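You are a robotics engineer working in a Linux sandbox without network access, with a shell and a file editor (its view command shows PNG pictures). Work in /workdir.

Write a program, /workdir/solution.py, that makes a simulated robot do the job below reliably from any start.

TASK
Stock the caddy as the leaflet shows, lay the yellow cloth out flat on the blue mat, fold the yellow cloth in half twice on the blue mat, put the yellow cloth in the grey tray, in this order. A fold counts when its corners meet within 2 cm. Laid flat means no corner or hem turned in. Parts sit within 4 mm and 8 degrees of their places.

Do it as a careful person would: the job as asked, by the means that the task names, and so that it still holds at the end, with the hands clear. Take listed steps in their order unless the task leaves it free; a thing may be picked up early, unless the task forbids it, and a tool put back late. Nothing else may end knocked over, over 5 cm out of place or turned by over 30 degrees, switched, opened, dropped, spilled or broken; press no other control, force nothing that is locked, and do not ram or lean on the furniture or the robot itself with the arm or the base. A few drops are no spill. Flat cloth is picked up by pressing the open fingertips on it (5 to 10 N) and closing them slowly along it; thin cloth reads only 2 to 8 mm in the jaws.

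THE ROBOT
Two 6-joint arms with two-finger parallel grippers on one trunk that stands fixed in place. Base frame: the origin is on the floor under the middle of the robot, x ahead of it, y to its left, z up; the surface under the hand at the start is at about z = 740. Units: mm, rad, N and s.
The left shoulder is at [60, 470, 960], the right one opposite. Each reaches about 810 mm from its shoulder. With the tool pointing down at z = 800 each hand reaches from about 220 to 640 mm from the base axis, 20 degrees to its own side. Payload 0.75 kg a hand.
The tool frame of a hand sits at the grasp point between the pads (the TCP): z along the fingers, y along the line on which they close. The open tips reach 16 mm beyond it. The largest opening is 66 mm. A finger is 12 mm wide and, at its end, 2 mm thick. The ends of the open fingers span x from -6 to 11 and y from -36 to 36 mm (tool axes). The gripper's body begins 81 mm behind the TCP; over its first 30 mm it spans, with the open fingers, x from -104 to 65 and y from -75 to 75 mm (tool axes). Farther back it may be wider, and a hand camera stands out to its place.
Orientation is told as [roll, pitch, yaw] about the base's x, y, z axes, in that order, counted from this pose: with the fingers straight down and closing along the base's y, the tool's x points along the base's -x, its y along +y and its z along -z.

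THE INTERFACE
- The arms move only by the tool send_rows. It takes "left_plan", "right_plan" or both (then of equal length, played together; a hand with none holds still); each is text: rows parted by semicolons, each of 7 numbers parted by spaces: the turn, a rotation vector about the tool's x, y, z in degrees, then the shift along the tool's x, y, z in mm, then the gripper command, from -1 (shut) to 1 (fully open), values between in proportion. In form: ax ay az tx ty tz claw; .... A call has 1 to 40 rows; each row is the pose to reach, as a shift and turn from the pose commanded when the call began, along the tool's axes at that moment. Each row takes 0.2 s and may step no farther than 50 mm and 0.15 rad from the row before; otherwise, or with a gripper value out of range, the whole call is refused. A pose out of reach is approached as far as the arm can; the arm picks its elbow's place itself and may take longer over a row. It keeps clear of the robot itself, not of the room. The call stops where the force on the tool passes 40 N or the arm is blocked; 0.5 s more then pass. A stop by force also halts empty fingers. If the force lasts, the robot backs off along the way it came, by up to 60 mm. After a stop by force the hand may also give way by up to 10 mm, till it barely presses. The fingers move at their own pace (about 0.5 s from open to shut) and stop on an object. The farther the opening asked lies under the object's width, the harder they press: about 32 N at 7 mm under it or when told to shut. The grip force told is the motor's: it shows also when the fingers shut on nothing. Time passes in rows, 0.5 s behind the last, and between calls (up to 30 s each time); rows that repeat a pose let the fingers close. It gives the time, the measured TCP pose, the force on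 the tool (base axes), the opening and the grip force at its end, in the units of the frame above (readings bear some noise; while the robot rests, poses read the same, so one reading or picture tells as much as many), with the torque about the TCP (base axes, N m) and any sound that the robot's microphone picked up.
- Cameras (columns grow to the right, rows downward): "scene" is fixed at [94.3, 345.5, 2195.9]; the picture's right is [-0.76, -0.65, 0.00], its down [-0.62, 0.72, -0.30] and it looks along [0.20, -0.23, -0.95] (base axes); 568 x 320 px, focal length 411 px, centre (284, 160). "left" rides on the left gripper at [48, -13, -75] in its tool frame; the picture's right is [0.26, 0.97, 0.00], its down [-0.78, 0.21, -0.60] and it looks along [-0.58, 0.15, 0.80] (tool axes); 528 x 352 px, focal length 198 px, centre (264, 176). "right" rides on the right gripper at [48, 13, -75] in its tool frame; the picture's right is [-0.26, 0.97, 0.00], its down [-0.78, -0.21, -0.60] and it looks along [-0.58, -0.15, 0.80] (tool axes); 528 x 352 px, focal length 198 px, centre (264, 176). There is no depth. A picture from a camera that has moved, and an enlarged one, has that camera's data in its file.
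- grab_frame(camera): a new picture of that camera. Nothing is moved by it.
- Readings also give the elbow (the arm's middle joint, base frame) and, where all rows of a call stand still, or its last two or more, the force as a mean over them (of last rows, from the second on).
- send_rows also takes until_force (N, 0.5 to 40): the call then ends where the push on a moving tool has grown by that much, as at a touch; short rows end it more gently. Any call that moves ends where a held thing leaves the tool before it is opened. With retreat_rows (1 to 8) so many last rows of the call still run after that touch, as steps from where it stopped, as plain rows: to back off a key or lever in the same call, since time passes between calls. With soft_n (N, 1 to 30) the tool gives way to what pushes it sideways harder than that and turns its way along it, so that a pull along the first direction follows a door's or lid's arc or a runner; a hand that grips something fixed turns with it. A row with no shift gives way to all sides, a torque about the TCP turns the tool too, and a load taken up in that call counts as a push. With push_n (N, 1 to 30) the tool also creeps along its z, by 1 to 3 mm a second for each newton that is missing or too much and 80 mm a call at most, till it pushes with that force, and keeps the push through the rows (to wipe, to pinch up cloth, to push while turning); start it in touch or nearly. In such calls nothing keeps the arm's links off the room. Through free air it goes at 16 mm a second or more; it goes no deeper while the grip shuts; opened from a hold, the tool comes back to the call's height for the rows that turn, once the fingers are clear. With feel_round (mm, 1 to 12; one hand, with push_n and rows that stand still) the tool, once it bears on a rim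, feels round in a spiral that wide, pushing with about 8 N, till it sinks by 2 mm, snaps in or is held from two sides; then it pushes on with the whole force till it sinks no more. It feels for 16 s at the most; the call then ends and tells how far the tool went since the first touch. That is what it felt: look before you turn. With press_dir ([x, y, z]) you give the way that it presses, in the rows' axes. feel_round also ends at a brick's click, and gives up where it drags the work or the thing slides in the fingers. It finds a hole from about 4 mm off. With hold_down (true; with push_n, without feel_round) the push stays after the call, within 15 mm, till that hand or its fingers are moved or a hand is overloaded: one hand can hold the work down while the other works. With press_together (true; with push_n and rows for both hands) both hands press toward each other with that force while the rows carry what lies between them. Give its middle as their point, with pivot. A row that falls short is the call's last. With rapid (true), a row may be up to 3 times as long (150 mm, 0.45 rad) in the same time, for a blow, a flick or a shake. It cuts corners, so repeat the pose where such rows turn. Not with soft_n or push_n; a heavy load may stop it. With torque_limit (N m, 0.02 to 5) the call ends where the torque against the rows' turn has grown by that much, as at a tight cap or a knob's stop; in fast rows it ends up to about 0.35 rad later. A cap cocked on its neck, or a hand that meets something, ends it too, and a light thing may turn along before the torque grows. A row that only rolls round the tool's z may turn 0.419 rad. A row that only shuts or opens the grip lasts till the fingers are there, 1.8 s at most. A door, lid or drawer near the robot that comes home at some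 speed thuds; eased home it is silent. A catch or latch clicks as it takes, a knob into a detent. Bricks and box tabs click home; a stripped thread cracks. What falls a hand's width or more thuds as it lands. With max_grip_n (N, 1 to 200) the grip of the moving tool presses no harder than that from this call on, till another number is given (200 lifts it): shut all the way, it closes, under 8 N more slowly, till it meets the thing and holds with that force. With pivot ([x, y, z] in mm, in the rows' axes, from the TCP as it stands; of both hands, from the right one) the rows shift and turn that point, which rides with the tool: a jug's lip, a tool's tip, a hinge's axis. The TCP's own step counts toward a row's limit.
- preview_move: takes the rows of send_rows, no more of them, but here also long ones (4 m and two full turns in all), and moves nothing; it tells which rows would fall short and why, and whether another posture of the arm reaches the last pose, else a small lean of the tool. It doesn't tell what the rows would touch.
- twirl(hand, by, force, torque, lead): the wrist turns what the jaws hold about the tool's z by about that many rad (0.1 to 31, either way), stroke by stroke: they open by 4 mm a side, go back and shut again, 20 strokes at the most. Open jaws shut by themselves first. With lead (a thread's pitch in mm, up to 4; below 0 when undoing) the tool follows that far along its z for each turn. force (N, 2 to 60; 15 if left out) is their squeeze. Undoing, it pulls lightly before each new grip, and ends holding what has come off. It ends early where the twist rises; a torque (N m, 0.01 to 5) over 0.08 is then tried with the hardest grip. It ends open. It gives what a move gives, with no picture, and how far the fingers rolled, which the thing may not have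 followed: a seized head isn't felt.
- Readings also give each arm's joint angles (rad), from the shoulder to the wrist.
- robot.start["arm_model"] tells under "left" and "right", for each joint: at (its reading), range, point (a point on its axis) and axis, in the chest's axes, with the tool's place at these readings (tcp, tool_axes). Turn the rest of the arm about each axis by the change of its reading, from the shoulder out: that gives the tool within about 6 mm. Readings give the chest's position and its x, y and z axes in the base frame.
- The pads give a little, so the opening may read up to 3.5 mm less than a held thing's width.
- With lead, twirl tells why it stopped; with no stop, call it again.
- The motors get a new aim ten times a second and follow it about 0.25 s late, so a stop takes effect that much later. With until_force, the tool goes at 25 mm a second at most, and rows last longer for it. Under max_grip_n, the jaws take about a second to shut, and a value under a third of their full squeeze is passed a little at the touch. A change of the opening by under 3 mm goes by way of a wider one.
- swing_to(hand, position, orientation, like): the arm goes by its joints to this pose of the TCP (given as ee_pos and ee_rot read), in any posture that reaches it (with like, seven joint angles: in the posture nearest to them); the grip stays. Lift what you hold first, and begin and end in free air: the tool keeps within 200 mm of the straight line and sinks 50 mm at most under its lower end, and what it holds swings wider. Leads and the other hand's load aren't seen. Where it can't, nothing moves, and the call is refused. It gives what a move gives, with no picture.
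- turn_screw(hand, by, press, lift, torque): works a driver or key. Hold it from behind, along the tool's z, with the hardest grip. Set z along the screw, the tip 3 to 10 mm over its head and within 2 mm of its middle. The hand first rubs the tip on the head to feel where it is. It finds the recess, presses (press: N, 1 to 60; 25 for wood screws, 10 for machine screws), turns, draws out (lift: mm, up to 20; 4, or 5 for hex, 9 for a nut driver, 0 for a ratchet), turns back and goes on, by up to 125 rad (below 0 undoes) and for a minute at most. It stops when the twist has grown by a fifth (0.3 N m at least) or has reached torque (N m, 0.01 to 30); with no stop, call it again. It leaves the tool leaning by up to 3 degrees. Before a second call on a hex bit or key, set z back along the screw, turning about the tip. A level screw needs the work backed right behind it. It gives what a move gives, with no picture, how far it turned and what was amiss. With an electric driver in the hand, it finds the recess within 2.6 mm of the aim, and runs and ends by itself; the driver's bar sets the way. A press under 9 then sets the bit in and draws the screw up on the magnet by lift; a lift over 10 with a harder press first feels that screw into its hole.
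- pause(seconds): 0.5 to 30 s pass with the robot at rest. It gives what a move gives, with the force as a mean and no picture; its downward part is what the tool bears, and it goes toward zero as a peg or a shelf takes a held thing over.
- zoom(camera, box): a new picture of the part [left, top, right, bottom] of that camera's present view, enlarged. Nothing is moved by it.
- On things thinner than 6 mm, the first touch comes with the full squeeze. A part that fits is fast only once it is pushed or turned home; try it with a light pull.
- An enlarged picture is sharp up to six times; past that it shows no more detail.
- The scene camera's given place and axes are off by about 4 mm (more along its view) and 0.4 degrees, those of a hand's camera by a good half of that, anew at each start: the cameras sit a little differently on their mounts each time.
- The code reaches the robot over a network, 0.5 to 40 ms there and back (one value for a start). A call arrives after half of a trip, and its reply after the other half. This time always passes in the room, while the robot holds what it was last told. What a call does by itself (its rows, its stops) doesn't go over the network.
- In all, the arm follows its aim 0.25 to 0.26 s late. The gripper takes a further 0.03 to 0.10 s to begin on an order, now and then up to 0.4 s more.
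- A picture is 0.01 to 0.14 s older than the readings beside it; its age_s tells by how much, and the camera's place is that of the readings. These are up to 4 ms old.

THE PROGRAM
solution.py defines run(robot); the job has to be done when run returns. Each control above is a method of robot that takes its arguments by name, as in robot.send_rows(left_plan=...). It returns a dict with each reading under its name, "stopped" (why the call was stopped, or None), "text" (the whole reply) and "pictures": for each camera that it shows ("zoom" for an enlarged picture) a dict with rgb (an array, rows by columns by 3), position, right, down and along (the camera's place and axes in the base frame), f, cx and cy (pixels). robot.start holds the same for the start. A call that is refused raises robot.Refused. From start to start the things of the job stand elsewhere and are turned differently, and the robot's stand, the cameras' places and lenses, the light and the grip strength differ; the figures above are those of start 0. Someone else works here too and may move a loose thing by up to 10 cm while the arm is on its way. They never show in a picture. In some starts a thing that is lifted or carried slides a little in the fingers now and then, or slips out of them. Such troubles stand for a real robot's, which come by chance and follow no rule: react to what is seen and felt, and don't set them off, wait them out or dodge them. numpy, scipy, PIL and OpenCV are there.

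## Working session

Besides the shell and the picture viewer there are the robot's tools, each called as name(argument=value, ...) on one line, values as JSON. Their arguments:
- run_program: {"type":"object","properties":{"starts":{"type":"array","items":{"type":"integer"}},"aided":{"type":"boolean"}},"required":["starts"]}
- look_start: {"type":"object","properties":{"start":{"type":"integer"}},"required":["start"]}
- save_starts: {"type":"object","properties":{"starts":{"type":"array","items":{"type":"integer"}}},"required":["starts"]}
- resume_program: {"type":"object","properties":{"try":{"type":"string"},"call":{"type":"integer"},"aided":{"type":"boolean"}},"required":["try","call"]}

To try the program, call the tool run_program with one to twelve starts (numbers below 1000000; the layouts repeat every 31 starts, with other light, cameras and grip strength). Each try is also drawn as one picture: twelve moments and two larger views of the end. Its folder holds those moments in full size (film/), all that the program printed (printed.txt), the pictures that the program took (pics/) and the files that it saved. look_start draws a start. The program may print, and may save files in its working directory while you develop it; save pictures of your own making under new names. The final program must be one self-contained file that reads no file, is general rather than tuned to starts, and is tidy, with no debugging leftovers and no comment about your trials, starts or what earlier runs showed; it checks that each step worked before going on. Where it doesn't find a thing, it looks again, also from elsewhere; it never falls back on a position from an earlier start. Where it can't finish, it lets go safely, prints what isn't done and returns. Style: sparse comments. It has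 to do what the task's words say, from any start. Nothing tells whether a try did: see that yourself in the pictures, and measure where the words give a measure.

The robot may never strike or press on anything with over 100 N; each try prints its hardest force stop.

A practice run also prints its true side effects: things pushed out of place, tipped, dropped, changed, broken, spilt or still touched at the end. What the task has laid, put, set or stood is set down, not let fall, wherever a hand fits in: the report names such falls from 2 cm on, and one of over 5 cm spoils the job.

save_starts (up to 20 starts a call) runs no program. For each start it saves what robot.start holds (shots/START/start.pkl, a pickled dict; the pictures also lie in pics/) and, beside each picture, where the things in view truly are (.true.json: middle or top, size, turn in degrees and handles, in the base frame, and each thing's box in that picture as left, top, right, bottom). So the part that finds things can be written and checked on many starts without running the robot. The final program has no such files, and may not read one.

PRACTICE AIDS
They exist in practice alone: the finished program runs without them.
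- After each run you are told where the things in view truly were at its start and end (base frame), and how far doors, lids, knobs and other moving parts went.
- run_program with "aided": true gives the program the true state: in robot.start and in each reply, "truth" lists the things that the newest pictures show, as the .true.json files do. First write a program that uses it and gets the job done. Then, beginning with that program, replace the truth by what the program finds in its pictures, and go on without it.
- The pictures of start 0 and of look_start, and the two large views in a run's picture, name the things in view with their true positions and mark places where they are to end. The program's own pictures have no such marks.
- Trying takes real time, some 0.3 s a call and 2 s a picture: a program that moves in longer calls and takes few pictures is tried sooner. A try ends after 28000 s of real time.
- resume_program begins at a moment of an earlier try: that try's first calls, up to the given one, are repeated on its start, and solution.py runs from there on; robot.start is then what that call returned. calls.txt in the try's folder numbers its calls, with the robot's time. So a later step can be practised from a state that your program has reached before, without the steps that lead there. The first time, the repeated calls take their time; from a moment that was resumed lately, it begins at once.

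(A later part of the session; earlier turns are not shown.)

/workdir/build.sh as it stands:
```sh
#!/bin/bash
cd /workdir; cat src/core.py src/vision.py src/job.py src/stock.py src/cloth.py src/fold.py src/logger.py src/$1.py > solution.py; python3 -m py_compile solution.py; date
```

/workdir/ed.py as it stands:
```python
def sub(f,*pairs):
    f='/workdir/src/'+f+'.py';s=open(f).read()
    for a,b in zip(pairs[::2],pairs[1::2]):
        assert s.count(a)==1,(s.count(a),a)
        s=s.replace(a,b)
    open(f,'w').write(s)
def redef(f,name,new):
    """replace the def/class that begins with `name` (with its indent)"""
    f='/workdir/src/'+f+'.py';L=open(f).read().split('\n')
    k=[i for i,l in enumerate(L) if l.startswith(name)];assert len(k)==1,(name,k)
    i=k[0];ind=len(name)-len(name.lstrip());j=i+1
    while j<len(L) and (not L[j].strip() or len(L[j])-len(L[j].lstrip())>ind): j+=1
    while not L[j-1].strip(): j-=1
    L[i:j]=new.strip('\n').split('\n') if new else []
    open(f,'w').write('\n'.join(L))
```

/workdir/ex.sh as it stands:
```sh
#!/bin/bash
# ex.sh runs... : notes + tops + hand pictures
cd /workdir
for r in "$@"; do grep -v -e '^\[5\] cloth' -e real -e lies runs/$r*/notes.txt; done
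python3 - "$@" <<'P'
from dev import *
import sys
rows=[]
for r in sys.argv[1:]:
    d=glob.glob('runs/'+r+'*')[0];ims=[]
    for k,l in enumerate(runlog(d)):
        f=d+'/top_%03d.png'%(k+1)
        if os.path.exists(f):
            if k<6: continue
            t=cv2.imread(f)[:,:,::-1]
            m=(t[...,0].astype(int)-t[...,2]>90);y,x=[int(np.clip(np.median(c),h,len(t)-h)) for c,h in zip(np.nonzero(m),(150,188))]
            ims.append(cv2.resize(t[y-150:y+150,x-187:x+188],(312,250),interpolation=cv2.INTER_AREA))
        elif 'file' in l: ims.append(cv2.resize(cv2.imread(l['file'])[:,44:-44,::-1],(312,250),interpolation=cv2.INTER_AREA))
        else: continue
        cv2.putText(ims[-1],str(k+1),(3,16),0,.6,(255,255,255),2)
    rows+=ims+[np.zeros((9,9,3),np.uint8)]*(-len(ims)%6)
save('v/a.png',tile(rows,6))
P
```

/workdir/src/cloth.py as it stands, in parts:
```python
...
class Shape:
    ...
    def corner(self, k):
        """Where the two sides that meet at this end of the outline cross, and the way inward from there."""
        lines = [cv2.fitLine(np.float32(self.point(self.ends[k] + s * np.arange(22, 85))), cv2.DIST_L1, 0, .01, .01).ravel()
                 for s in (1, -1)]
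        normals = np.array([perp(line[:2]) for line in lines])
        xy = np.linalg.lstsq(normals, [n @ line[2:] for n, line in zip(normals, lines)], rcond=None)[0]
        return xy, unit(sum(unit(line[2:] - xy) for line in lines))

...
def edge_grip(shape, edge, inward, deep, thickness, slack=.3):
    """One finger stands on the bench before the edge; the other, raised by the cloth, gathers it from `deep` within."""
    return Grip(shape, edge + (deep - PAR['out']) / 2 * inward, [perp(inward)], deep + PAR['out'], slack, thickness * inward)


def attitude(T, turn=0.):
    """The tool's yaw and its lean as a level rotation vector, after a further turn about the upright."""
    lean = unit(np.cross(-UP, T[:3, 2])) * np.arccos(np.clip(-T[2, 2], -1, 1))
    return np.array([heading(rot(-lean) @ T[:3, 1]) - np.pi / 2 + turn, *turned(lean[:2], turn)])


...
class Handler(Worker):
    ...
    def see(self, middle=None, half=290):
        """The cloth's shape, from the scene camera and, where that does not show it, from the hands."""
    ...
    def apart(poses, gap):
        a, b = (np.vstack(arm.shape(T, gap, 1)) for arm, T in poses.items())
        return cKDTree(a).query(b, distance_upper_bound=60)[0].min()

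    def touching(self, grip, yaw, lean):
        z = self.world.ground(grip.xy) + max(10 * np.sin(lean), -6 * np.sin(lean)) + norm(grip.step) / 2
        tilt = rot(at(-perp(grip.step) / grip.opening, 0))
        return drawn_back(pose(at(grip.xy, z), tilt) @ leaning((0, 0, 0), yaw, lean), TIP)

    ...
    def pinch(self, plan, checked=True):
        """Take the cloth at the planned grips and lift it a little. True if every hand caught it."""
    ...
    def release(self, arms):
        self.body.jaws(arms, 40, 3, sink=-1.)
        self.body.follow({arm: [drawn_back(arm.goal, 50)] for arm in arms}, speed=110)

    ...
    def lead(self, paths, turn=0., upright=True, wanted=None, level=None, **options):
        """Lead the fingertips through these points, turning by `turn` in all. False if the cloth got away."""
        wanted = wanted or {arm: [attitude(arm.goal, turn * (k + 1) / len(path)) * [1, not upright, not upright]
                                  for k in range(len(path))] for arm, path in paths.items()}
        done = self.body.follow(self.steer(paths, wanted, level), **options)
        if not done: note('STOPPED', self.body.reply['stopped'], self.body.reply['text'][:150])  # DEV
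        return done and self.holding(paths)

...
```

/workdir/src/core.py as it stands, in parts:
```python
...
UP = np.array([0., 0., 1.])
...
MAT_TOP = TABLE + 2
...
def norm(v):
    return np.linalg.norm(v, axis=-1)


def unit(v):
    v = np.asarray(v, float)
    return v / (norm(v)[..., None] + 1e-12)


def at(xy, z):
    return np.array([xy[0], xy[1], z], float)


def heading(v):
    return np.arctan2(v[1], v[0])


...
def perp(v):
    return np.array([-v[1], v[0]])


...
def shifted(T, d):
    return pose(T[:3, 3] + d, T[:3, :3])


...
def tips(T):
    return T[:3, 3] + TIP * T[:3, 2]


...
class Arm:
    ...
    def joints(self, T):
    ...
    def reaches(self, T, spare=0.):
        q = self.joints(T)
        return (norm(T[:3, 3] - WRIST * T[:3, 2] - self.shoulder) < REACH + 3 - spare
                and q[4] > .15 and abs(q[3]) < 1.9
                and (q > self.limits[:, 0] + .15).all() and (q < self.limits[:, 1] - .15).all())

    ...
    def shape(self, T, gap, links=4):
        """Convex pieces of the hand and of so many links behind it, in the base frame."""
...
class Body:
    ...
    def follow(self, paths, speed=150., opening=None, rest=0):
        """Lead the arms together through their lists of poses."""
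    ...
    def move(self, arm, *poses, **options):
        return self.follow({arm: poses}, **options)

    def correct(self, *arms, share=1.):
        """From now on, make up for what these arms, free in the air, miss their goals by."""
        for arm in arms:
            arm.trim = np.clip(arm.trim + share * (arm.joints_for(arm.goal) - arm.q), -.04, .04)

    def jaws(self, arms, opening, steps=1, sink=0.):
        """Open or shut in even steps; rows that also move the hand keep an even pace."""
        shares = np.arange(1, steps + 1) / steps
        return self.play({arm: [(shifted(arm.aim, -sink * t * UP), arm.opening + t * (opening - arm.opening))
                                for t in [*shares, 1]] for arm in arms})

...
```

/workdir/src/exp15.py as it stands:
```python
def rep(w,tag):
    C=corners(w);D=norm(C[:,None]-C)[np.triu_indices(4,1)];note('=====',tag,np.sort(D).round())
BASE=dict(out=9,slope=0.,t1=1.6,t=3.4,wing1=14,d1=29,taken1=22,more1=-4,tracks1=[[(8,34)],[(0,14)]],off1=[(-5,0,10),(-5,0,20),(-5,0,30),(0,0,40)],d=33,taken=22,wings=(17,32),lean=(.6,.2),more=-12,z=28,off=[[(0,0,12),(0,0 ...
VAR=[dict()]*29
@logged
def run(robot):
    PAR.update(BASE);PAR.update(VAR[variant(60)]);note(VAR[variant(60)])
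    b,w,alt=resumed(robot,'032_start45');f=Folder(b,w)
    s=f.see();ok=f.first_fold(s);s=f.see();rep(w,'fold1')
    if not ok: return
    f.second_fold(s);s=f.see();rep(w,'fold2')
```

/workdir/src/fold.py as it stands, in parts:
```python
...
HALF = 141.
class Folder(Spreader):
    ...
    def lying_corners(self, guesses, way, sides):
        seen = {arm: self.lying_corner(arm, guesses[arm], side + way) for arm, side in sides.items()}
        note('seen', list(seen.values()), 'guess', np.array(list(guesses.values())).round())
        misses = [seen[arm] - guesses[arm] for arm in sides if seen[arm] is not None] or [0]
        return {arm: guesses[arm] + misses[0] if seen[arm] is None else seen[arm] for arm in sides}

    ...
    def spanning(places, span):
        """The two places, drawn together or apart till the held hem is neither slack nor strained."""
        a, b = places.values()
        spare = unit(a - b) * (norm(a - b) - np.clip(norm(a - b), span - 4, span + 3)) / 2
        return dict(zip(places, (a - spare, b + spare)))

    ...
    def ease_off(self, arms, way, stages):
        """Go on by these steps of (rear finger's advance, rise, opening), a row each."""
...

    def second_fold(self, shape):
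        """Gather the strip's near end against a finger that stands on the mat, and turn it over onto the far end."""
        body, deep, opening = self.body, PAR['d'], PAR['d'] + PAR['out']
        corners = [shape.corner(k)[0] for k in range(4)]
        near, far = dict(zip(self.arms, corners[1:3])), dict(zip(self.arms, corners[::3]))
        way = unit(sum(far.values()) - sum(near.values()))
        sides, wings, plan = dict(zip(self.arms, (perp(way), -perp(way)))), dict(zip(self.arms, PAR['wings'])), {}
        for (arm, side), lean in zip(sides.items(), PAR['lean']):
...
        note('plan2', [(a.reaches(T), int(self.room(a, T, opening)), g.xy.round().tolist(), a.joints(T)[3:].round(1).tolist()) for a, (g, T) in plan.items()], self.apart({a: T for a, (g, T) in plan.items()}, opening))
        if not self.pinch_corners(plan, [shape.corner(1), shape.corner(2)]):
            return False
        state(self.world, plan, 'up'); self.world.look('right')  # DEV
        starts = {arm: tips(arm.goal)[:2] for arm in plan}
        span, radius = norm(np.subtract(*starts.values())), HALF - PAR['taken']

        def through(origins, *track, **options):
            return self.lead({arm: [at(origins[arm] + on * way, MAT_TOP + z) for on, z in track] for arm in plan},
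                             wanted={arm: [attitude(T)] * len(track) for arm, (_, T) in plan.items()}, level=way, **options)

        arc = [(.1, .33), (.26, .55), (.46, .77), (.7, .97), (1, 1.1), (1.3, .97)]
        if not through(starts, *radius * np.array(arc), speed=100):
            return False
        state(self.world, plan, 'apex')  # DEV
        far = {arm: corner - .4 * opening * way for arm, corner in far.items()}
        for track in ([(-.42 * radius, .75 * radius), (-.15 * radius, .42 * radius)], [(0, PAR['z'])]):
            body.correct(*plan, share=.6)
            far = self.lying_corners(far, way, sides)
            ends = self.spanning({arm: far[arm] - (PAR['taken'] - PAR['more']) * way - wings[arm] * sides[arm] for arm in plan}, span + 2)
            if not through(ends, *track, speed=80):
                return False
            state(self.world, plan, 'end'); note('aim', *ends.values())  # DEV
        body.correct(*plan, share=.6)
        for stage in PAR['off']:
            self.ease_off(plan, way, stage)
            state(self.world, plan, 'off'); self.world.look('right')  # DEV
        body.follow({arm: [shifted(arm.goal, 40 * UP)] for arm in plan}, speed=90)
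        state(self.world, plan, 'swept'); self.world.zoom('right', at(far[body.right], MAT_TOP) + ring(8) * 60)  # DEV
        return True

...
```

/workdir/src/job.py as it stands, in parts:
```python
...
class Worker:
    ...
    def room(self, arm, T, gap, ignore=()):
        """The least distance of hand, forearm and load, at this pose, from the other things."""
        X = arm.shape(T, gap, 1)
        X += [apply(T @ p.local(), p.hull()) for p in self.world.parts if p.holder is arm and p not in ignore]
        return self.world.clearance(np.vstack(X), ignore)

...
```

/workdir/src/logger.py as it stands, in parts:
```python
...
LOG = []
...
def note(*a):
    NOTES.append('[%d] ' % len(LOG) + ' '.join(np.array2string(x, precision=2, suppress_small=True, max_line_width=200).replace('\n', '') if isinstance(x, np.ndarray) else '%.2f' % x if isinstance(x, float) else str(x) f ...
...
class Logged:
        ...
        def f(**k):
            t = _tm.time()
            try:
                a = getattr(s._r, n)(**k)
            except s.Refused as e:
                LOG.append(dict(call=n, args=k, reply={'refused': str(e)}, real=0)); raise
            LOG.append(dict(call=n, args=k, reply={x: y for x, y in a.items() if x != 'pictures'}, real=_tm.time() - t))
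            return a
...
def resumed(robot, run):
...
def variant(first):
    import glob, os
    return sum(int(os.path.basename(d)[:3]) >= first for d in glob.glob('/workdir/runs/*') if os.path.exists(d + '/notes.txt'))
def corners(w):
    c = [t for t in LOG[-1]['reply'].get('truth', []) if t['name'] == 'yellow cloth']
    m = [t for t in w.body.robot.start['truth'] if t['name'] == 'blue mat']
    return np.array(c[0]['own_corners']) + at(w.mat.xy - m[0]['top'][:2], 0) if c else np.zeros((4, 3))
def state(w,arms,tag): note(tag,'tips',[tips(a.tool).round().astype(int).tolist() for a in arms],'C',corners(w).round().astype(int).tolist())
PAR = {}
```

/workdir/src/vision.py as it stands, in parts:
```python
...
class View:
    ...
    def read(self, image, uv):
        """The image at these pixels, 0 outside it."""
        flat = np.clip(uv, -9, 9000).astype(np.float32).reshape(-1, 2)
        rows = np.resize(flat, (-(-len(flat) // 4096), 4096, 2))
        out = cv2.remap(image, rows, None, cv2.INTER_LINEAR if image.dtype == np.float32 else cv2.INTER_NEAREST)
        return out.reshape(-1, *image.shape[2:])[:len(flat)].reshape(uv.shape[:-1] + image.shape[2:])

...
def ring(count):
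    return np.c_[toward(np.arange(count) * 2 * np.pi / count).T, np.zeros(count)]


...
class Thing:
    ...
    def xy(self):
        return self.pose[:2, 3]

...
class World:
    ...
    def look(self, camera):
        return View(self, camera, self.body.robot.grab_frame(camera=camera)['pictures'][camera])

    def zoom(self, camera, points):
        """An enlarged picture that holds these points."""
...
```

View /workdir/v/a.png

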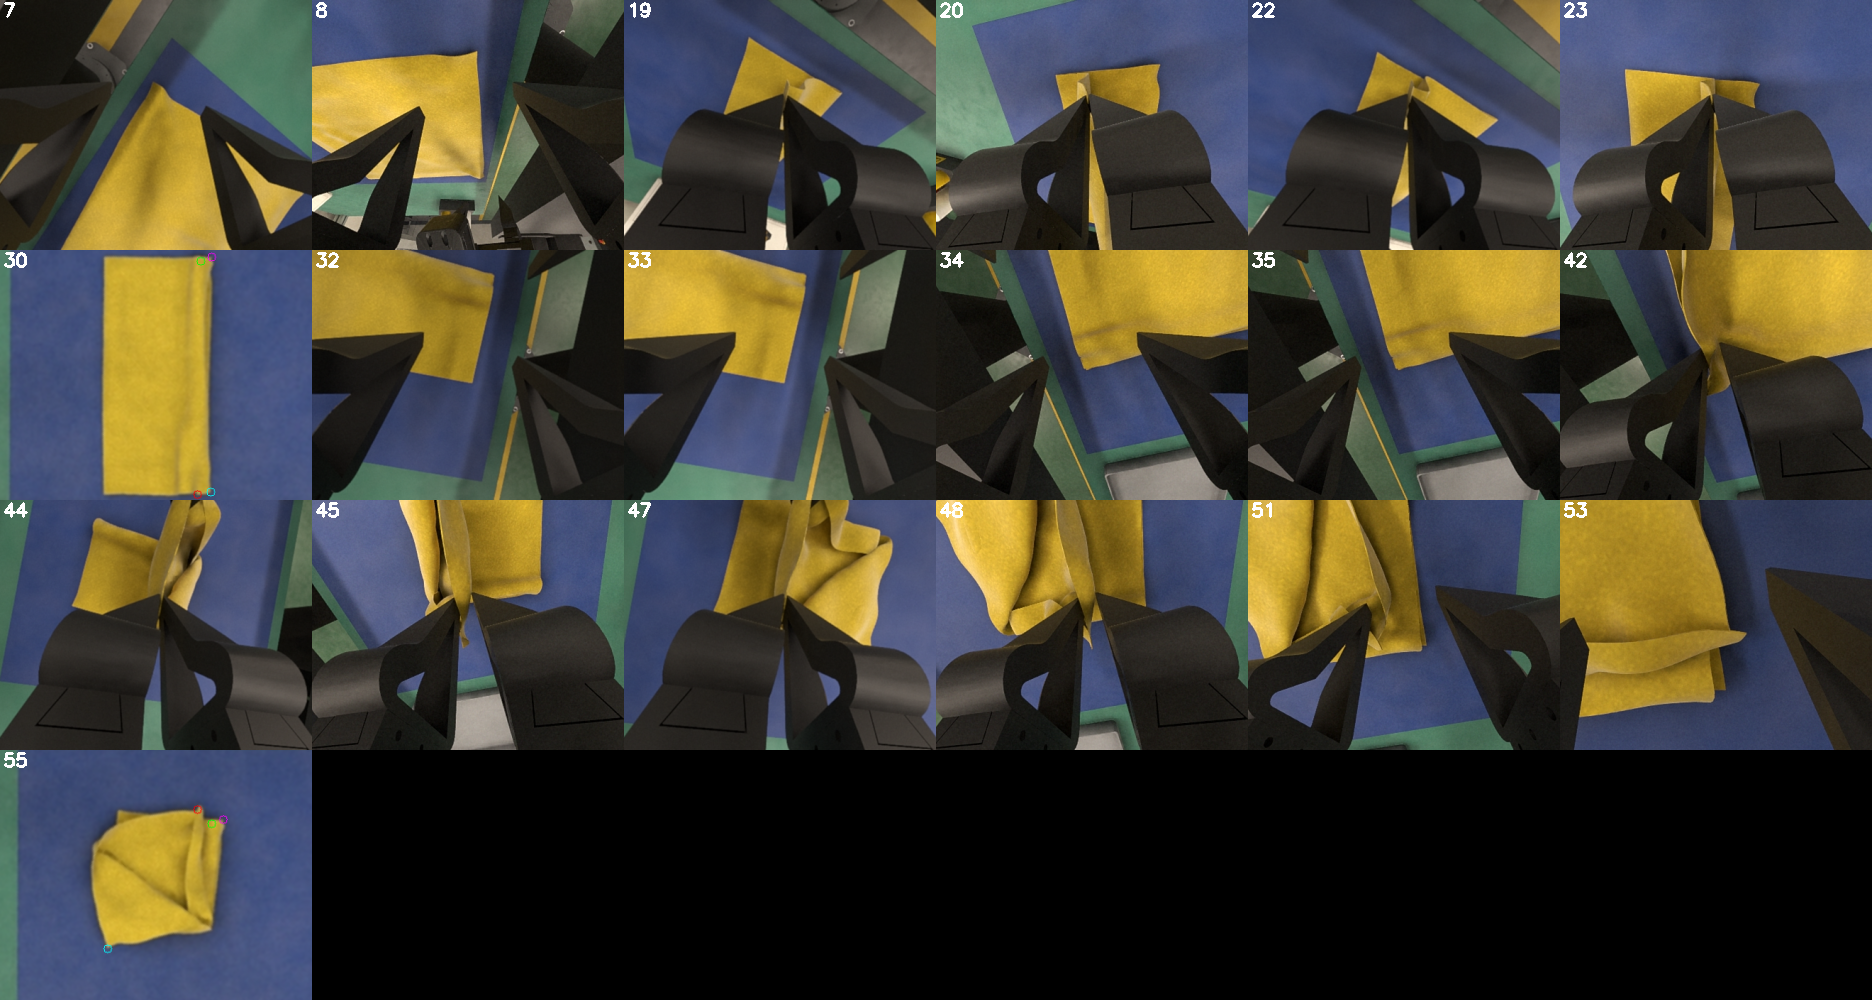

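```bash
cd /workdir && head -3 src/exp15.py > src/exp16.py && cat >> src/exp16.py <<'P'
VAR=[[(28,2.5),(38,2.5),(48,2.5)]*5,[(43,1.5),(53,2.5),(48,0)]*5]
@logged
def run(robot):
    PAR.update(BASE);v=VAR[variant(65)]
    b,w,alt=resumed(robot,'032_start45');f=Folder(b,w);a=b.right
    for n,(d,t) in enumerate(v):
        C=corners(w);o=np.argsort(C[:,0]);far=n%2==0;i,j=(o[2:],o[:2]) if far else (o[:2],o[2:])
        way=unit(C[j].mean(0)[:2]-C[i].mean(0)[:2]);left=perp(way)*(-1 if far else 1)
        e=(C[i,:2]@way).min()*way+((C[i,:2]@left).max()+22)*left
        g=edge_grip(None,e,way,d,t);T=f.touching(g,heading(-left),-.2-.1*far)
        ok=f.pinch({a:(g,T)},False);g0=[l['reply']['right_finger_gap'] for l in LOG[-3:]];st=any(l['reply']['stopped'] for l in LOG[-3:])
        if ok: b.move(a,shifted(T,at(25*way,48)),speed=80)
        D=corners(w)[i]-tips(a.tool)
        note('TRY',d,t,'far' if far else 'near','off',(C[i[0]]-C[i[1]]).round(),'stop' if st else '',g0,a.gap,'corners',np.c_[D[:,:2]@way,D[:,:2]@left,D[:,2]].round())
        if ok:
            b.move(a,shifted(T,at(-8*way,20)),speed=80);b.jaws([a],50,2,sink=-4);b.move(a,shifted(a.goal,35*UP))
    f.see()
P
./build.sh exp16
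```

```text
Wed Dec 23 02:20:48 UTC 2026
```

resume_program(try="042_start45", call=302, aided=true)

```text
start 45: the program ran to its end; ended at 698 s after 163 calls; force stops 0; side effects: none; picture: runs/065_start45/film.png
truly, at the start (base frame, mm): cleaning caddy middle [335.0, 417.0, 757.0], turned 80.0 degrees; alcohol dispenser middle [383.0, 232.0, 789.0], turned -150.0 degrees; flux remover can middle [557.0, 330.0, 802.0], turned -53.0 degrees; lacquer bottle middle [452.0, 410.0, 786.0], turned -99.0 degrees; swab tube middle [566.0, 34.0, 794.0], turned 178.0 degrees; flux bottle middle [463.0, 266.0, 790.0], turned -80.0 degrees; solder tube middle [603.0, 207.0, 780.0], turned -58.0 degrees; yellow cloth middle [613.0, -384.0, 758.0], its own corners [[575.0, -414.0, 741.0], [633.0, -459.0, 743.0], [700.0, -308.0, 741.0], [555.0, -353.0, 746.0]], 27% lying open; blue mat top [425.0, -40.0, 742.0], turned -90.0 degrees; clean tray top [358.0, -375.0, 744.0], turned -90.0 degrees; grey tray middle [358.0, -375.0, 750.0], turned -90.0 degrees
truly, at the end (base frame, mm): cleaning caddy middle [335.0, 417.0, 757.0], turned 80.0 degrees; alcohol dispenser middle [299.0, 361.0, 794.0], turned -137.0 degrees; flux remover can middle [310.0, 429.0, 807.0], turned -107.0 degrees; lacquer bottle middle [318.0, 486.0, 791.0], turned 169.0 degrees; swab tube middle [360.0, 351.0, 797.0], turned 64.0 degrees; flux bottle middle [371.0, 417.0, 795.0], turned -62.0 degrees; solder tube middle [382.0, 476.0, 785.0], turned -45.0 degrees; yellow cloth middle [413.0, -134.0, 745.0], its own corners [[274.0, -192.0, 752.0], [534.0, -200.0, 769.0], [542.0, -196.0, 749.0], [278.0, -198.0, 745.0]], 48% lying open; blue mat top [425.0,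 -40.0, 742.0], turned -90.0 degrees; clean tray top [358.0, -375.0, 744.0], turned -90.0 degrees; grey tray middle [358.0, -375.0, 750.0], turned -90.0 degrees
```

resume_program(try="042_start45", call=302, aided=true)

```text
start 45: the program ran to its end; ended at 728 s after 158 calls; force stops 0; side effects: none; picture: runs/066_start45/film.png
truly, at the start (base frame, mm): cleaning caddy middle [335.0, 417.0, 757.0], turned 80.0 degrees; alcohol dispenser middle [383.0, 232.0, 789.0], turned -150.0 degrees; flux remover can middle [557.0, 330.0, 802.0], turned -53.0 degrees; lacquer bottle middle [452.0, 410.0, 786.0], turned -99.0 degrees; swab tube middle [566.0, 34.0, 794.0], turned 178.0 degrees; flux bottle middle [463.0, 266.0, 790.0], turned -80.0 degrees; solder tube middle [603.0, 207.0, 780.0], turned -58.0 degrees; yellow cloth middle [613.0, -384.0, 758.0], its own corners [[575.0, -414.0, 741.0], [633.0, -459.0, 743.0], [700.0, -308.0, 741.0], [555.0, -353.0, 746.0]], 27% lying open; blue mat top [425.0, -40.0, 742.0], turned -90.0 degrees; clean tray top [358.0, -375.0, 744.0], turned -90.0 degrees; grey tray middle [358.0, -375.0, 750.0], turned -90.0 degrees
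truly, at the end (base frame, mm): cleaning caddy middle [335.0, 417.0, 757.0], turned 80.0 degrees; alcohol dispenser middle [299.0, 361.0, 794.0], turned -137.0 degrees; flux remover can middle [310.0, 429.0, 807.0], turned -107.0 degrees; lacquer bottle middle [318.0, 486.0, 791.0], turned 169.0 degrees; swab tube middle [360.0, 351.0, 797.0], turned 64.0 degrees; flux bottle middle [371.0, 417.0, 795.0], turned -62.0 degrees; solder tube middle [382.0, 476.0, 785.0], turned -45.0 degrees; yellow cloth middle [423.0, -154.0, 745.0], its own corners [[290.0, -202.0, 761.0], [550.0, -228.0, 750.0], [547.0, -224.0, 747.0], [293.0, -203.0, 747.0]], 47% lying open; blue mat top [425.0, -40.0, 742.0], turned -90.0 degrees; clean tray top [358.0, -375.0, 744.0], turned -90.0 degrees; grey tray middle [358.0, -375.0, 750.0], turned -90.0 degrees
```

```bash
cd /workdir && grep -h -e TRY -e Error -e real runs/06[56]*/notes.txt | tr -s ' ' | sed 's/\. / /g;s/\.\]/]/g'
```

```text
[10] TRY 28 2.50 far off [-5 17 2] [36.7, 9.0, 1.6] 1.60 corners [[-12 -28 3] [-41 -41 -50]]
[21] TRY 38 2.50 near off [0 5 2] stop [25.7, 7.8, 3.5] 3.50 corners [[-17 -17 9] [ -9 -17 3]]
[33] TRY 48 2.50 far off [-5 5 8] stop [7.4, 3.1, 3.1] 3.10 corners [[ -0 -15 18] [ -3 -19 6]]
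[44] TRY 28 2.50 near off [-4 -1 1] stop [9.4, 3.1, 2.3] 2.30 corners [[ -1 -11 18] [ -2 -20 7]]
[56] TRY 38 2.50 far off [-17 2 5] stop [5.9, 3.1, 3.1] 3.10 corners [[ -0 3 29] [ -1 -14 11]]
[66] TRY 48 2.50 near off [-2 7 8] [56.6, 6.2, 2.7] 2.70 corners [[ -2 -14 16] [ -3 -13 8]]
[76] TRY 28 2.50 far off [-4 9 12] [36.3, 3.1, 2.3] 2.30 corners [[ 1 -5 35] [ -0 -22 10]]
[86] TRY 38 2.50 near off [ -2 -9 -19] [46.4, 3.1, 2.3] 2.30 corners [[-12 -20 -5] [ 0 -19 18]]
[96] TRY 48 2.50 far off [-12 8 23] [56.9, 9.0, 8.6] 8.60 corners [[ 2 -19 38] [ -9 -23 2]]
[106] TRY 28 2.50 near off [ -8 -9 -21] [36.3, 4.7, 2.0] 2.00 corners [[-10 -23 -4] [ -1 -8 26]]
[116] TRY 38 2.50 far off [ -1 1 -10] [46.8, 3.5, 3.1] 3.10 corners [[ -2 -15 8] [ -2 -18 16]]
[126] TRY 48 2.50 near off [ -8 -10 -23] [56.6, 9.0, 8.2] 8.20 corners [[-58 -29 -50] [ -5 -18 36]]
[137] TRY 28 2.50 far off [-5 -3 8] stop [13.3, 2.7, 2.3] 2.30 corners [[ -1 -24 26] [ 0 -18 8]]
[148] TRY 38 2.50 near off [-4 -4 12] stop [26.1, 8.2, 2.3] 2.30 corners [[-11 -22 6] [ -1 -17 8]]
[158] TRY 48 2.50 far off [-8 -5 8] [57.3, 3.1, 2.7] 2.70 corners [[ 3 -21 33] [ -1 -12 15]]
[163] real 480.74 cpu 1.57
[10] TRY 43 1.50 far off [-5 17 2] [51.9, 7.0, 3.1] 3.10 corners [[ -4 -24 26] [-16 -32 -5]]
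[20] TRY 53 2.50 near off [-2 -4 -1] [61.6, 8.6, 3.1] 3.10 corners [[ -9 -16 5] [ -2 -18 16]]
[30] TRY 48 0 far off [-10 4 7] [56.6, 6.6, 2.7] 2.70 corners [[ -1 -15 23] [-11 -11 -3]]
[40] TRY 43 1.50 near off [ -5 -6 -13] [52.3, 6.6, 2.3] 2.30 corners [[ -5 -17 9] [ -0 -15 18]]
[50] TRY 53 2.50 far off [-6 4 20] [62.4, 7.0, 2.7] 2.70 corners [[ -4 -12 36] [ -9 -21 0]]
[60] TRY 48 0 near off [ -7 -10 -19] [56.9, 6.6, 2.7] 2.70 corners [[ -3 -23 5] [ -4 -18 27]]
[70] TRY 43 1.50 far off [-12 1 12] [51.5, 11.3, 10.9] 10.90 corners [[ -1 -19 23] [-11 -21 -1]]
[81] TRY 53 2.50 near off [-14 -6 -17] stop [33.9, 2.3, 2.3] 2.30 corners [[ -3 -18 3] [ -1 -20 24]]
[91] TRY 48 0 far off [-11 -2 17] [56.6, 9.8, 9.4] 9.40 corners [[ -2 -16 33] [-47 -25 -45]]
[101] TRY 43 1.50 near off [-16 3 -14] [51.9, 6.2, 2.7] 2.70 corners [[ -2 -3 15] [ -0 -20 17]]
[111] TRY 53 2.50 far off [ -1 -1 -11] [61.6, 2.7, 2.7] 2.70 corners [[ -4 -21 -0] [ -3 -18 12]]
[121] TRY 48 0 near off [-14 -5 -14] [56.9, 6.2, 2.3] 2.30 corners [[ 0 -18 16] [ -2 -16 32]]
[131] TRY 43 1.50 far off [-11 0 7] [52.3, 2.7, 2.3] 2.30 corners [[ -5 -24 9] [ -6 -16 -3]]
[142] TRY 53 2.50 near off [-1 -3 17] stop [41.3, 7.8, 2.3] 2.30 corners [[ -4 -21 31] [-12 -10 9]]
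[153] TRY 48 0 far off [-11 0 9] stop [12.9, 4.7, 2.3] 2.30 corners [[ -2 -21 17] [-11 -16 9]]
[158] real 529.34 cpu 1.62
```

```bash
cd /workdir && python3 - <<'P'
from ed import *
redef('fold','    def second_fold','''
    def second_fold(self, shape):
        """Gather the strip's near end against a finger that stands on the mat, and turn it over onto the far end."""
        body, deep = self.body, PAR['d']
        corners = [shape.corner(k)[0] for k in range(4)]
        near, far = dict(zip(self.arms, corners[1:3])), dict(zip(self.arms, corners[::3]))
        way = unit(sum(far.values()) - sum(near.values()))
        sides, wings, plan = dict(zip(self.arms, (perp(way), -perp(way)))), dict(zip(self.arms, PAR['wings'])), {}
        for (arm, side), lean in zip(sides.items(), PAR['lean']):
            grip = edge_grip(shape, near[arm] - wings[arm] * side, way, deep, PAR['t'])
            plan[arm] = grip, self.touching(grip, heading(side), -lean)
        note('plan2', [(a.reaches(T), int(self.room(a, T, g.opening)), g.xy.round().tolist(), a.joints(T)[3:].round(1).tolist()) for a, (g, T) in plan.items()], self.apart({a: T for a, (g, T) in plan.items()}, grip.opening))
        if not self.pinch(plan):
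            return False
        state(self.world, plan, 'up')  # DEV
        starts = {arm: tips(arm.goal)[:2] for arm in plan}
        span, radius = norm(np.subtract(*starts.values())), HALF - deep + 5

        def through(origins, *track, **options):
            return self.lead({arm: [at(origins[arm] + on * way, MAT_TOP + z) for on, z in track] for arm in plan},
                             wanted={arm: [attitude(T)] * len(track) for arm, (_, T) in plan.items()}, **options)

        if PAR.pop('twice', 0):
            through(starts, (25, 48), (-4, 30), (-14, 18), speed=80)
            body.jaws(plan, 50, 2, sink=-4)
            self.release(plan)
            return False
        arc = [(.1, .33), (.26, .55), (.46, .77), (.7, .97), (1, 1.1), (1.3, .97)]
        if not through(starts, *radius * np.array(arc), speed=100):
            return False
        state(self.world, plan, 'apex')  # DEV
        body.correct(*plan, share=.7)
        far = self.lying_corners({arm: corner - .5 * deep * way for arm, corner in far.items()}, way, sides)
        ends = self.spanning({arm: far[arm] - (deep + PAR['short']) * way - wings[arm] * sides[arm] for arm in plan}, span + 2)
        if not through(ends, (-.2 * radius, .75 * radius), (0, PAR['z']), speed=80):
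            return False
        state(self.world, plan, 'end'); note('aim', *ends.values()); self.world.look('right')  # DEV
        body.correct(*plan, share=.6)
        for stage in PAR['off']:
            self.ease_off(plan, way, stage)
            state(self.world, plan, 'off'); self.world.look('right')  # DEV
        body.follow({arm: [shifted(arm.goal, at(15 * way, 40))] for arm in plan}, speed=90)
        self.world.zoom('right', at(far[body.right], MAT_TOP) + ring(8) * 60)  # DEV
        return True
''')
s=open('src/exp15.py').read().split('\n')
s[2]="BASE=dict(out=9,slope=0.,t1=1.6,t=2.2,wing1=14,d1=29,taken1=22,more1=-12,tracks1=[[(8,44)],[(0,28)]],off1=[(-5,0,14),(-5,0,28),(-5,0,40)],d=42,wings=(17,27),lean=(.5,.2),short=8,z=28,off=[[(0,0,16),(0,0,32),(0,0,48),(0,0,64)],[(8,0,64)]*3],tdeep=32,tmore=10,th=50)"
open('src/exp15.py','w').write('\n'.join(s))
open('src/exp17.py','w').write('\n'.join(s[:3])+'''
VAR=[dict(),dict(z=45,short=16),dict(d=36),dict(d=38,twice=1,z=22,short=4)]
@logged
def run(robot):
    PAR.update(BASE);v=VAR[variant(67)];PAR.update(v);note(v)
    b,w,alt=resumed(robot,'032_start45');f=Folder(b,w)
    for _ in range(2):
        if f.second_fold(f.see()): break
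    f.see();rep(w,'fold2')
''')
P
./build.sh exp17
```

```text
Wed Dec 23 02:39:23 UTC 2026
```

resume_program(try="042_start45", call=302, aided=true)

```text
start 45: the program ran to its end; ended at 496 s after 27 calls; force stops 0; side effects: none; picture: runs/067_start45/film.png
truly, at the start (base frame, mm): cleaning caddy middle [335.0, 417.0, 757.0], turned 80.0 degrees; alcohol dispenser middle [383.0, 232.0, 789.0], turned -150.0 degrees; flux remover can middle [557.0, 330.0, 802.0], turned -53.0 degrees; lacquer bottle middle [452.0, 410.0, 786.0], turned -99.0 degrees; swab tube middle [566.0, 34.0, 794.0], turned 178.0 degrees; flux bottle middle [463.0, 266.0, 790.0], turned -80.0 degrees; solder tube middle [603.0, 207.0, 780.0], turned -58.0 degrees; yellow cloth middle [613.0, -384.0, 758.0], its own corners [[575.0, -414.0, 741.0], [633.0, -459.0, 743.0], [700.0, -308.0, 741.0], [555.0, -353.0, 746.0]], 27% lying open; blue mat top [425.0, -40.0, 742.0], turned -90.0 degrees; clean tray top [358.0, -375.0, 744.0], turned -90.0 degrees; grey tray middle [358.0, -375.0, 750.0], turned -90.0 degrees
truly, at the end (base frame, mm): cleaning caddy middle [335.0, 417.0, 757.0], turned 80.0 degrees; alcohol dispenser middle [299.0, 361.0, 794.0], turned -137.0 degrees; flux remover can middle [310.0, 429.0, 807.0], turned -107.0 degrees; lacquer bottle middle [318.0, 486.0, 791.0], turned 169.0 degrees; swab tube middle [360.0, 351.0, 797.0], turned 64.0 degrees; flux bottle middle [371.0, 417.0, 795.0], turned -62.0 degrees; solder tube middle [382.0, 476.0, 785.0], turned -45.0 degrees; yellow cloth middle [465.0, -32.0, 747.0], its own corners [[533.0, -98.0, 770.0], [512.0, -96.0, 744.0], [519.0, -112.0, 743.0], [514.0, -92.0,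 774.0]], 26% lying open; blue mat top [425.0, -40.0, 742.0], turned -90.0 degrees; clean tray top [358.0, -375.0, 744.0], turned -90.0 degrees; grey tray middle [358.0, -375.0, 750.0], turned -90.0 degrees
```

resume_program(try="042_start45", call=302, aided=true)

```text
start 45: the program ran to its end; ended at 491 s after 27 calls; force stops 0; side effects: none; picture: runs/068_start45/film.png
truly, at the start (base frame, mm): cleaning caddy middle [335.0, 417.0, 757.0], turned 80.0 degrees; alcohol dispenser middle [383.0, 232.0, 789.0], turned -150.0 degrees; flux remover can middle [557.0, 330.0, 802.0], turned -53.0 degrees; lacquer bottle middle [452.0, 410.0, 786.0], turned -99.0 degrees; swab tube middle [566.0, 34.0, 794.0], turned 178.0 degrees; flux bottle middle [463.0, 266.0, 790.0], turned -80.0 degrees; solder tube middle [603.0, 207.0, 780.0], turned -58.0 degrees; yellow cloth middle [613.0, -384.0, 758.0], its own corners [[575.0, -414.0, 741.0], [633.0, -459.0, 743.0], [700.0, -308.0, 741.0], [555.0, -353.0, 746.0]], 27% lying open; blue mat top [425.0, -40.0, 742.0], turned -90.0 degrees; clean tray top [358.0, -375.0, 744.0], turned -90.0 degrees; grey tray middle [358.0, -375.0, 750.0], turned -90.0 degrees
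truly, at the end (base frame, mm): cleaning caddy middle [335.0, 417.0, 757.0], turned 80.0 degrees; alcohol dispenser middle [299.0, 361.0, 794.0], turned -137.0 degrees; flux remover can middle [310.0, 429.0, 807.0], turned -107.0 degrees; lacquer bottle middle [318.0, 486.0, 791.0], turned 169.0 degrees; swab tube middle [360.0, 351.0, 797.0], turned 64.0 degrees; flux bottle middle [371.0, 417.0, 795.0], turned -62.0 degrees; solder tube middle [382.0, 476.0, 785.0], turned -45.0 degrees; yellow cloth middle [456.0, -33.0, 748.0], its own corners [[464.0, -89.0, 760.0], [515.0, -96.0, 744.0], [521.0, -112.0, 743.0], [447.0, -91.0, 747.0]], 25% lying open; blue mat top [425.0, -40.0, 742.0], turned -90.0 degrees; clean tray top [358.0, -375.0, 744.0], turned -90.0 degrees; grey tray middle [358.0, -375.0, 750.0], turned -90.0 degrees
```

resume_program(try="042_start45", call=302, aided=true)

```text
start 45: the program ran to its end; ended at 489 s after 27 calls; force stops 1, the hardest at 40 N; side effects: none; picture: runs/069_start45/film.png
truly, at the start (base frame, mm): cleaning caddy middle [335.0, 417.0, 757.0], turned 80.0 degrees; alcohol dispenser middle [383.0, 232.0, 789.0], turned -150.0 degrees; flux remover can middle [557.0, 330.0, 802.0], turned -53.0 degrees; lacquer bottle middle [452.0, 410.0, 786.0], turned -99.0 degrees; swab tube middle [566.0, 34.0, 794.0], turned 178.0 degrees; flux bottle middle [463.0, 266.0, 790.0], turned -80.0 degrees; solder tube middle [603.0, 207.0, 780.0], turned -58.0 degrees; yellow cloth middle [613.0, -384.0, 758.0], its own corners [[575.0, -414.0, 741.0], [633.0, -459.0, 743.0], [700.0, -308.0, 741.0], [555.0, -353.0, 746.0]], 27% lying open; blue mat top [425.0, -40.0, 742.0], turned -90.0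 degrees; clean tray top [358.0, -375.0, 744.0], turned -90.0 degrees; grey tray middle [358.0, -375.0, 750.0], turned -90.0 degrees
truly, at the end (base frame, mm): cleaning caddy middle [335.0, 417.0, 757.0], turned 80.0 degrees; alcohol dispenser middle [299.0, 361.0, 794.0], turned -137.0 degrees; flux remover can middle [310.0, 429.0, 807.0], turned -107.0 degrees; lacquer bottle middle [318.0, 486.0, 791.0], turned 169.0 degrees; swab tube middle [360.0, 351.0, 797.0], turned 64.0 degrees; flux bottle middle [371.0, 417.0, 795.0], turned -62.0 degrees; solder tube middle [382.0, 476.0, 785.0], turned -45.0 degrees; yellow cloth middle [463.0, -56.0, 747.0], its own corners [[537.0, -128.0, 750.0], [512.0, -112.0, 743.0], [519.0, -127.0, 743.0], [506.0, -110.0, 777.0]], 27% lying open; blue mat top [425.0, -40.0, 742.0], turned -90.0 degrees; clean tray top [358.0, -375.0, 744.0], turned -90.0 degrees; grey tray middle [358.0, -375.0, 750.0], turned -90.0 degrees
```

resume_program(try="042_start45", call=302, aided=true)

```text
start 45: the program ran to its end; ended at 495 s after 23 calls; force stops 0; side effects: none; picture: runs/070_start45/film.png
truly, at the start (base frame, mm): cleaning caddy middle [335.0, 417.0, 757.0], turned 80.0 degrees; alcohol dispenser middle [383.0, 232.0, 789.0], turned -150.0 degrees; flux remover can middle [557.0, 330.0, 802.0], turned -53.0 degrees; lacquer bottle middle [452.0, 410.0, 786.0], turned -99.0 degrees; swab tube middle [566.0, 34.0, 794.0], turned 178.0 degrees; flux bottle middle [463.0, 266.0, 790.0], turned -80.0 degrees; solder tube middle [603.0, 207.0, 780.0], turned -58.0 degrees; yellow cloth middle [613.0, -384.0, 758.0], its own corners [[575.0, -414.0, 741.0], [633.0, -459.0, 743.0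], [700.0, -308.0, 741.0], [555.0, -353.0, 746.0]], 27% lying open; blue mat top [425.0, -40.0, 742.0], turned -90.0 degrees; clean tray top [358.0, -375.0, 744.0], turned -90.0 degrees; grey tray middle [358.0, -375.0, 750.0], turned -90.0 degrees
truly, at the end (base frame, mm): cleaning caddy middle [335.0, 417.0, 757.0], turned 80.0 degrees; alcohol dispenser middle [299.0, 361.0, 794.0], turned -137.0 degrees; flux remover can middle [310.0, 429.0, 807.0], turned -107.0 degrees; lacquer bottle middle [318.0, 486.0, 791.0], turned 169.0 degrees; swab tube middle [360.0, 351.0, 797.0], turned 64.0 degrees; flux bottle middle [371.0, 417.0, 795.0], turned -62.0 degrees; solder tube middle [382.0, 476.0, 785.0], turned -45.0 degrees; yellow cloth middle [372.0, -25.0, 744.0], its own corners [[233.0, -79.0, 744.0], [503.0, -87.0, 745.0], [510.0, -104.0, 743.0], [230.0, -80.0, 743.0]], 49% lying open; blue mat top [425.0, -40.0, 742.0], turned -90.0 degrees; clean tray top [358.0, -375.0, 744.0], turned -90.0 degrees; grey tray middle [358.0, -375.0, 750.0], turned -90.0 degrees
```

```bash
cd /workdir && ./ex.sh 067 068 069 070 | grep -v -e steer -e site -e 'press ' -e 'plan' -e refine -e unmoved -e apex -e aim -e cloth | cut -c1-200
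```

```text
[0] {}
[13] nipped [2.7, 5.5] [[1.0, -2.0, 1.0], [-3.0, 0.0, -1.0]] [-0.044, 0.037]
[14] up tips [[288, 27, 771], [284, -60, 769]] C [[272, -82, 780], [512, -95, 745], [518, -111, 743], [271, -78, 768]]
[17] seen [None, array([ 513., -108.])] guess [[ 533.   28.] [ 521. -115.]]
[18] end tips [[471, 20, 772], [466, -72, 772]] C [[454, -95, 783], [509, -96, 745], [515, -112, 743], [453, -91, 772]]
[20] off tips [[505, 18, 770], [497, -78, 769]] C [[462, -99, 763], [508, -96, 745], [515, -112, 743], [451, -91, 747]]
[22] off tips [[529, 15, 772], [522, -79, 771]] C [[518, -101, 774], [508, -96, 744], [515, -112, 743], [451, -77, 749]]
[27] ===== fold2 [17. 20. 30. 33. 33. 37.]
[0] {'z': 45, 'short': 16}
[13] nipped [3.9, 4.3] [[1.0, -1.0, 1.0], [-3.0, 1.0, -1.0]] [-0.038, 0.036]
[14] up tips [[286, 28, 770], [286, -60, 770]] C [[282, -72, 769], [511, -96, 745], [517, -112, 743], [280, -83, 770]]
[17] seen [None, array([ 516., -108.])] guess [[ 533.   28.] [ 521. -115.]]
[18] end tips [[466, 21, 789], [460, -71, 790]] C [[457, -84, 789], [511, -96, 745], [517, -112, 743], [455, -95, 790]]
[20] off tips [[501, 20, 787], [493, -79, 787]] C [[460, -89, 760], [511, -96, 744], [517, -112, 743], [443, -91, 747]]
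[22] off tips [[525, 17, 790], [518, -80, 787]] C [[460, -89, 760], [511, -96, 744], [517, -112, 743], [443, -91, 747]]
[27] ===== fold2 [17. 21. 54. 64. 68. 77.]
[0] {'d': 36}
[12] STOPPED stopped in row 3 (left hand): the force on the tool passed its limit at 40 N (the readings are from after the stop); the commanded pose is now the measured one
[13] nipped [2.7, 3.1] [[-6.0, 1.0, 2.0], [-5.0, 2.0, -0.0]] [-0.033, 0.038]
[14] up tips [[277, 30, 772], [275, -58, 770]] C [[268, -77, 786], [506, -110, 745], [511, -127, 743], [269, -77, 770]]
[17] seen [array([523.,  14.]), array([ 514., -121.])] guess [[ 536.   27.] [ 524. -115.]]
[18] end tips [[478, 1, 770], [473, -87, 771]] C [[467, -106, 787], [509, -111, 744], [515, -127, 743], [468, -107, 771]]
[20] off tips [[510, -3, 770], [505, -92, 770]] C [[471, -112, 789], [509, -110, 744], [515, -127, 743], [458, -104, 769]]
[22] off tips [[527, -2, 770], [528, -95, 771]] C [[511, -116, 790], [509, -110, 744], [515, -127, 743], [474, -104, 780]]
[27] ===== fold2 [17. 19. 30. 35. 40. 45.]
[0] {'d': 38, 'twice': 1, 'z': 22, 'short': 4}
[12] nipped [2.3, 5.9] [[0.0, -1.0, 1.0], [-2.0, 1.0, -1.0]] [-0.046, 0.043]
[13] up tips [[282, 30, 764], [280, -60, 764]] C [[277, -83, 772], [510, -92, 745], [516, -108, 743], [275, -80, 773]]
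[23] ===== fold2 [  3.  18. 270. 273. 278. 281.]
```

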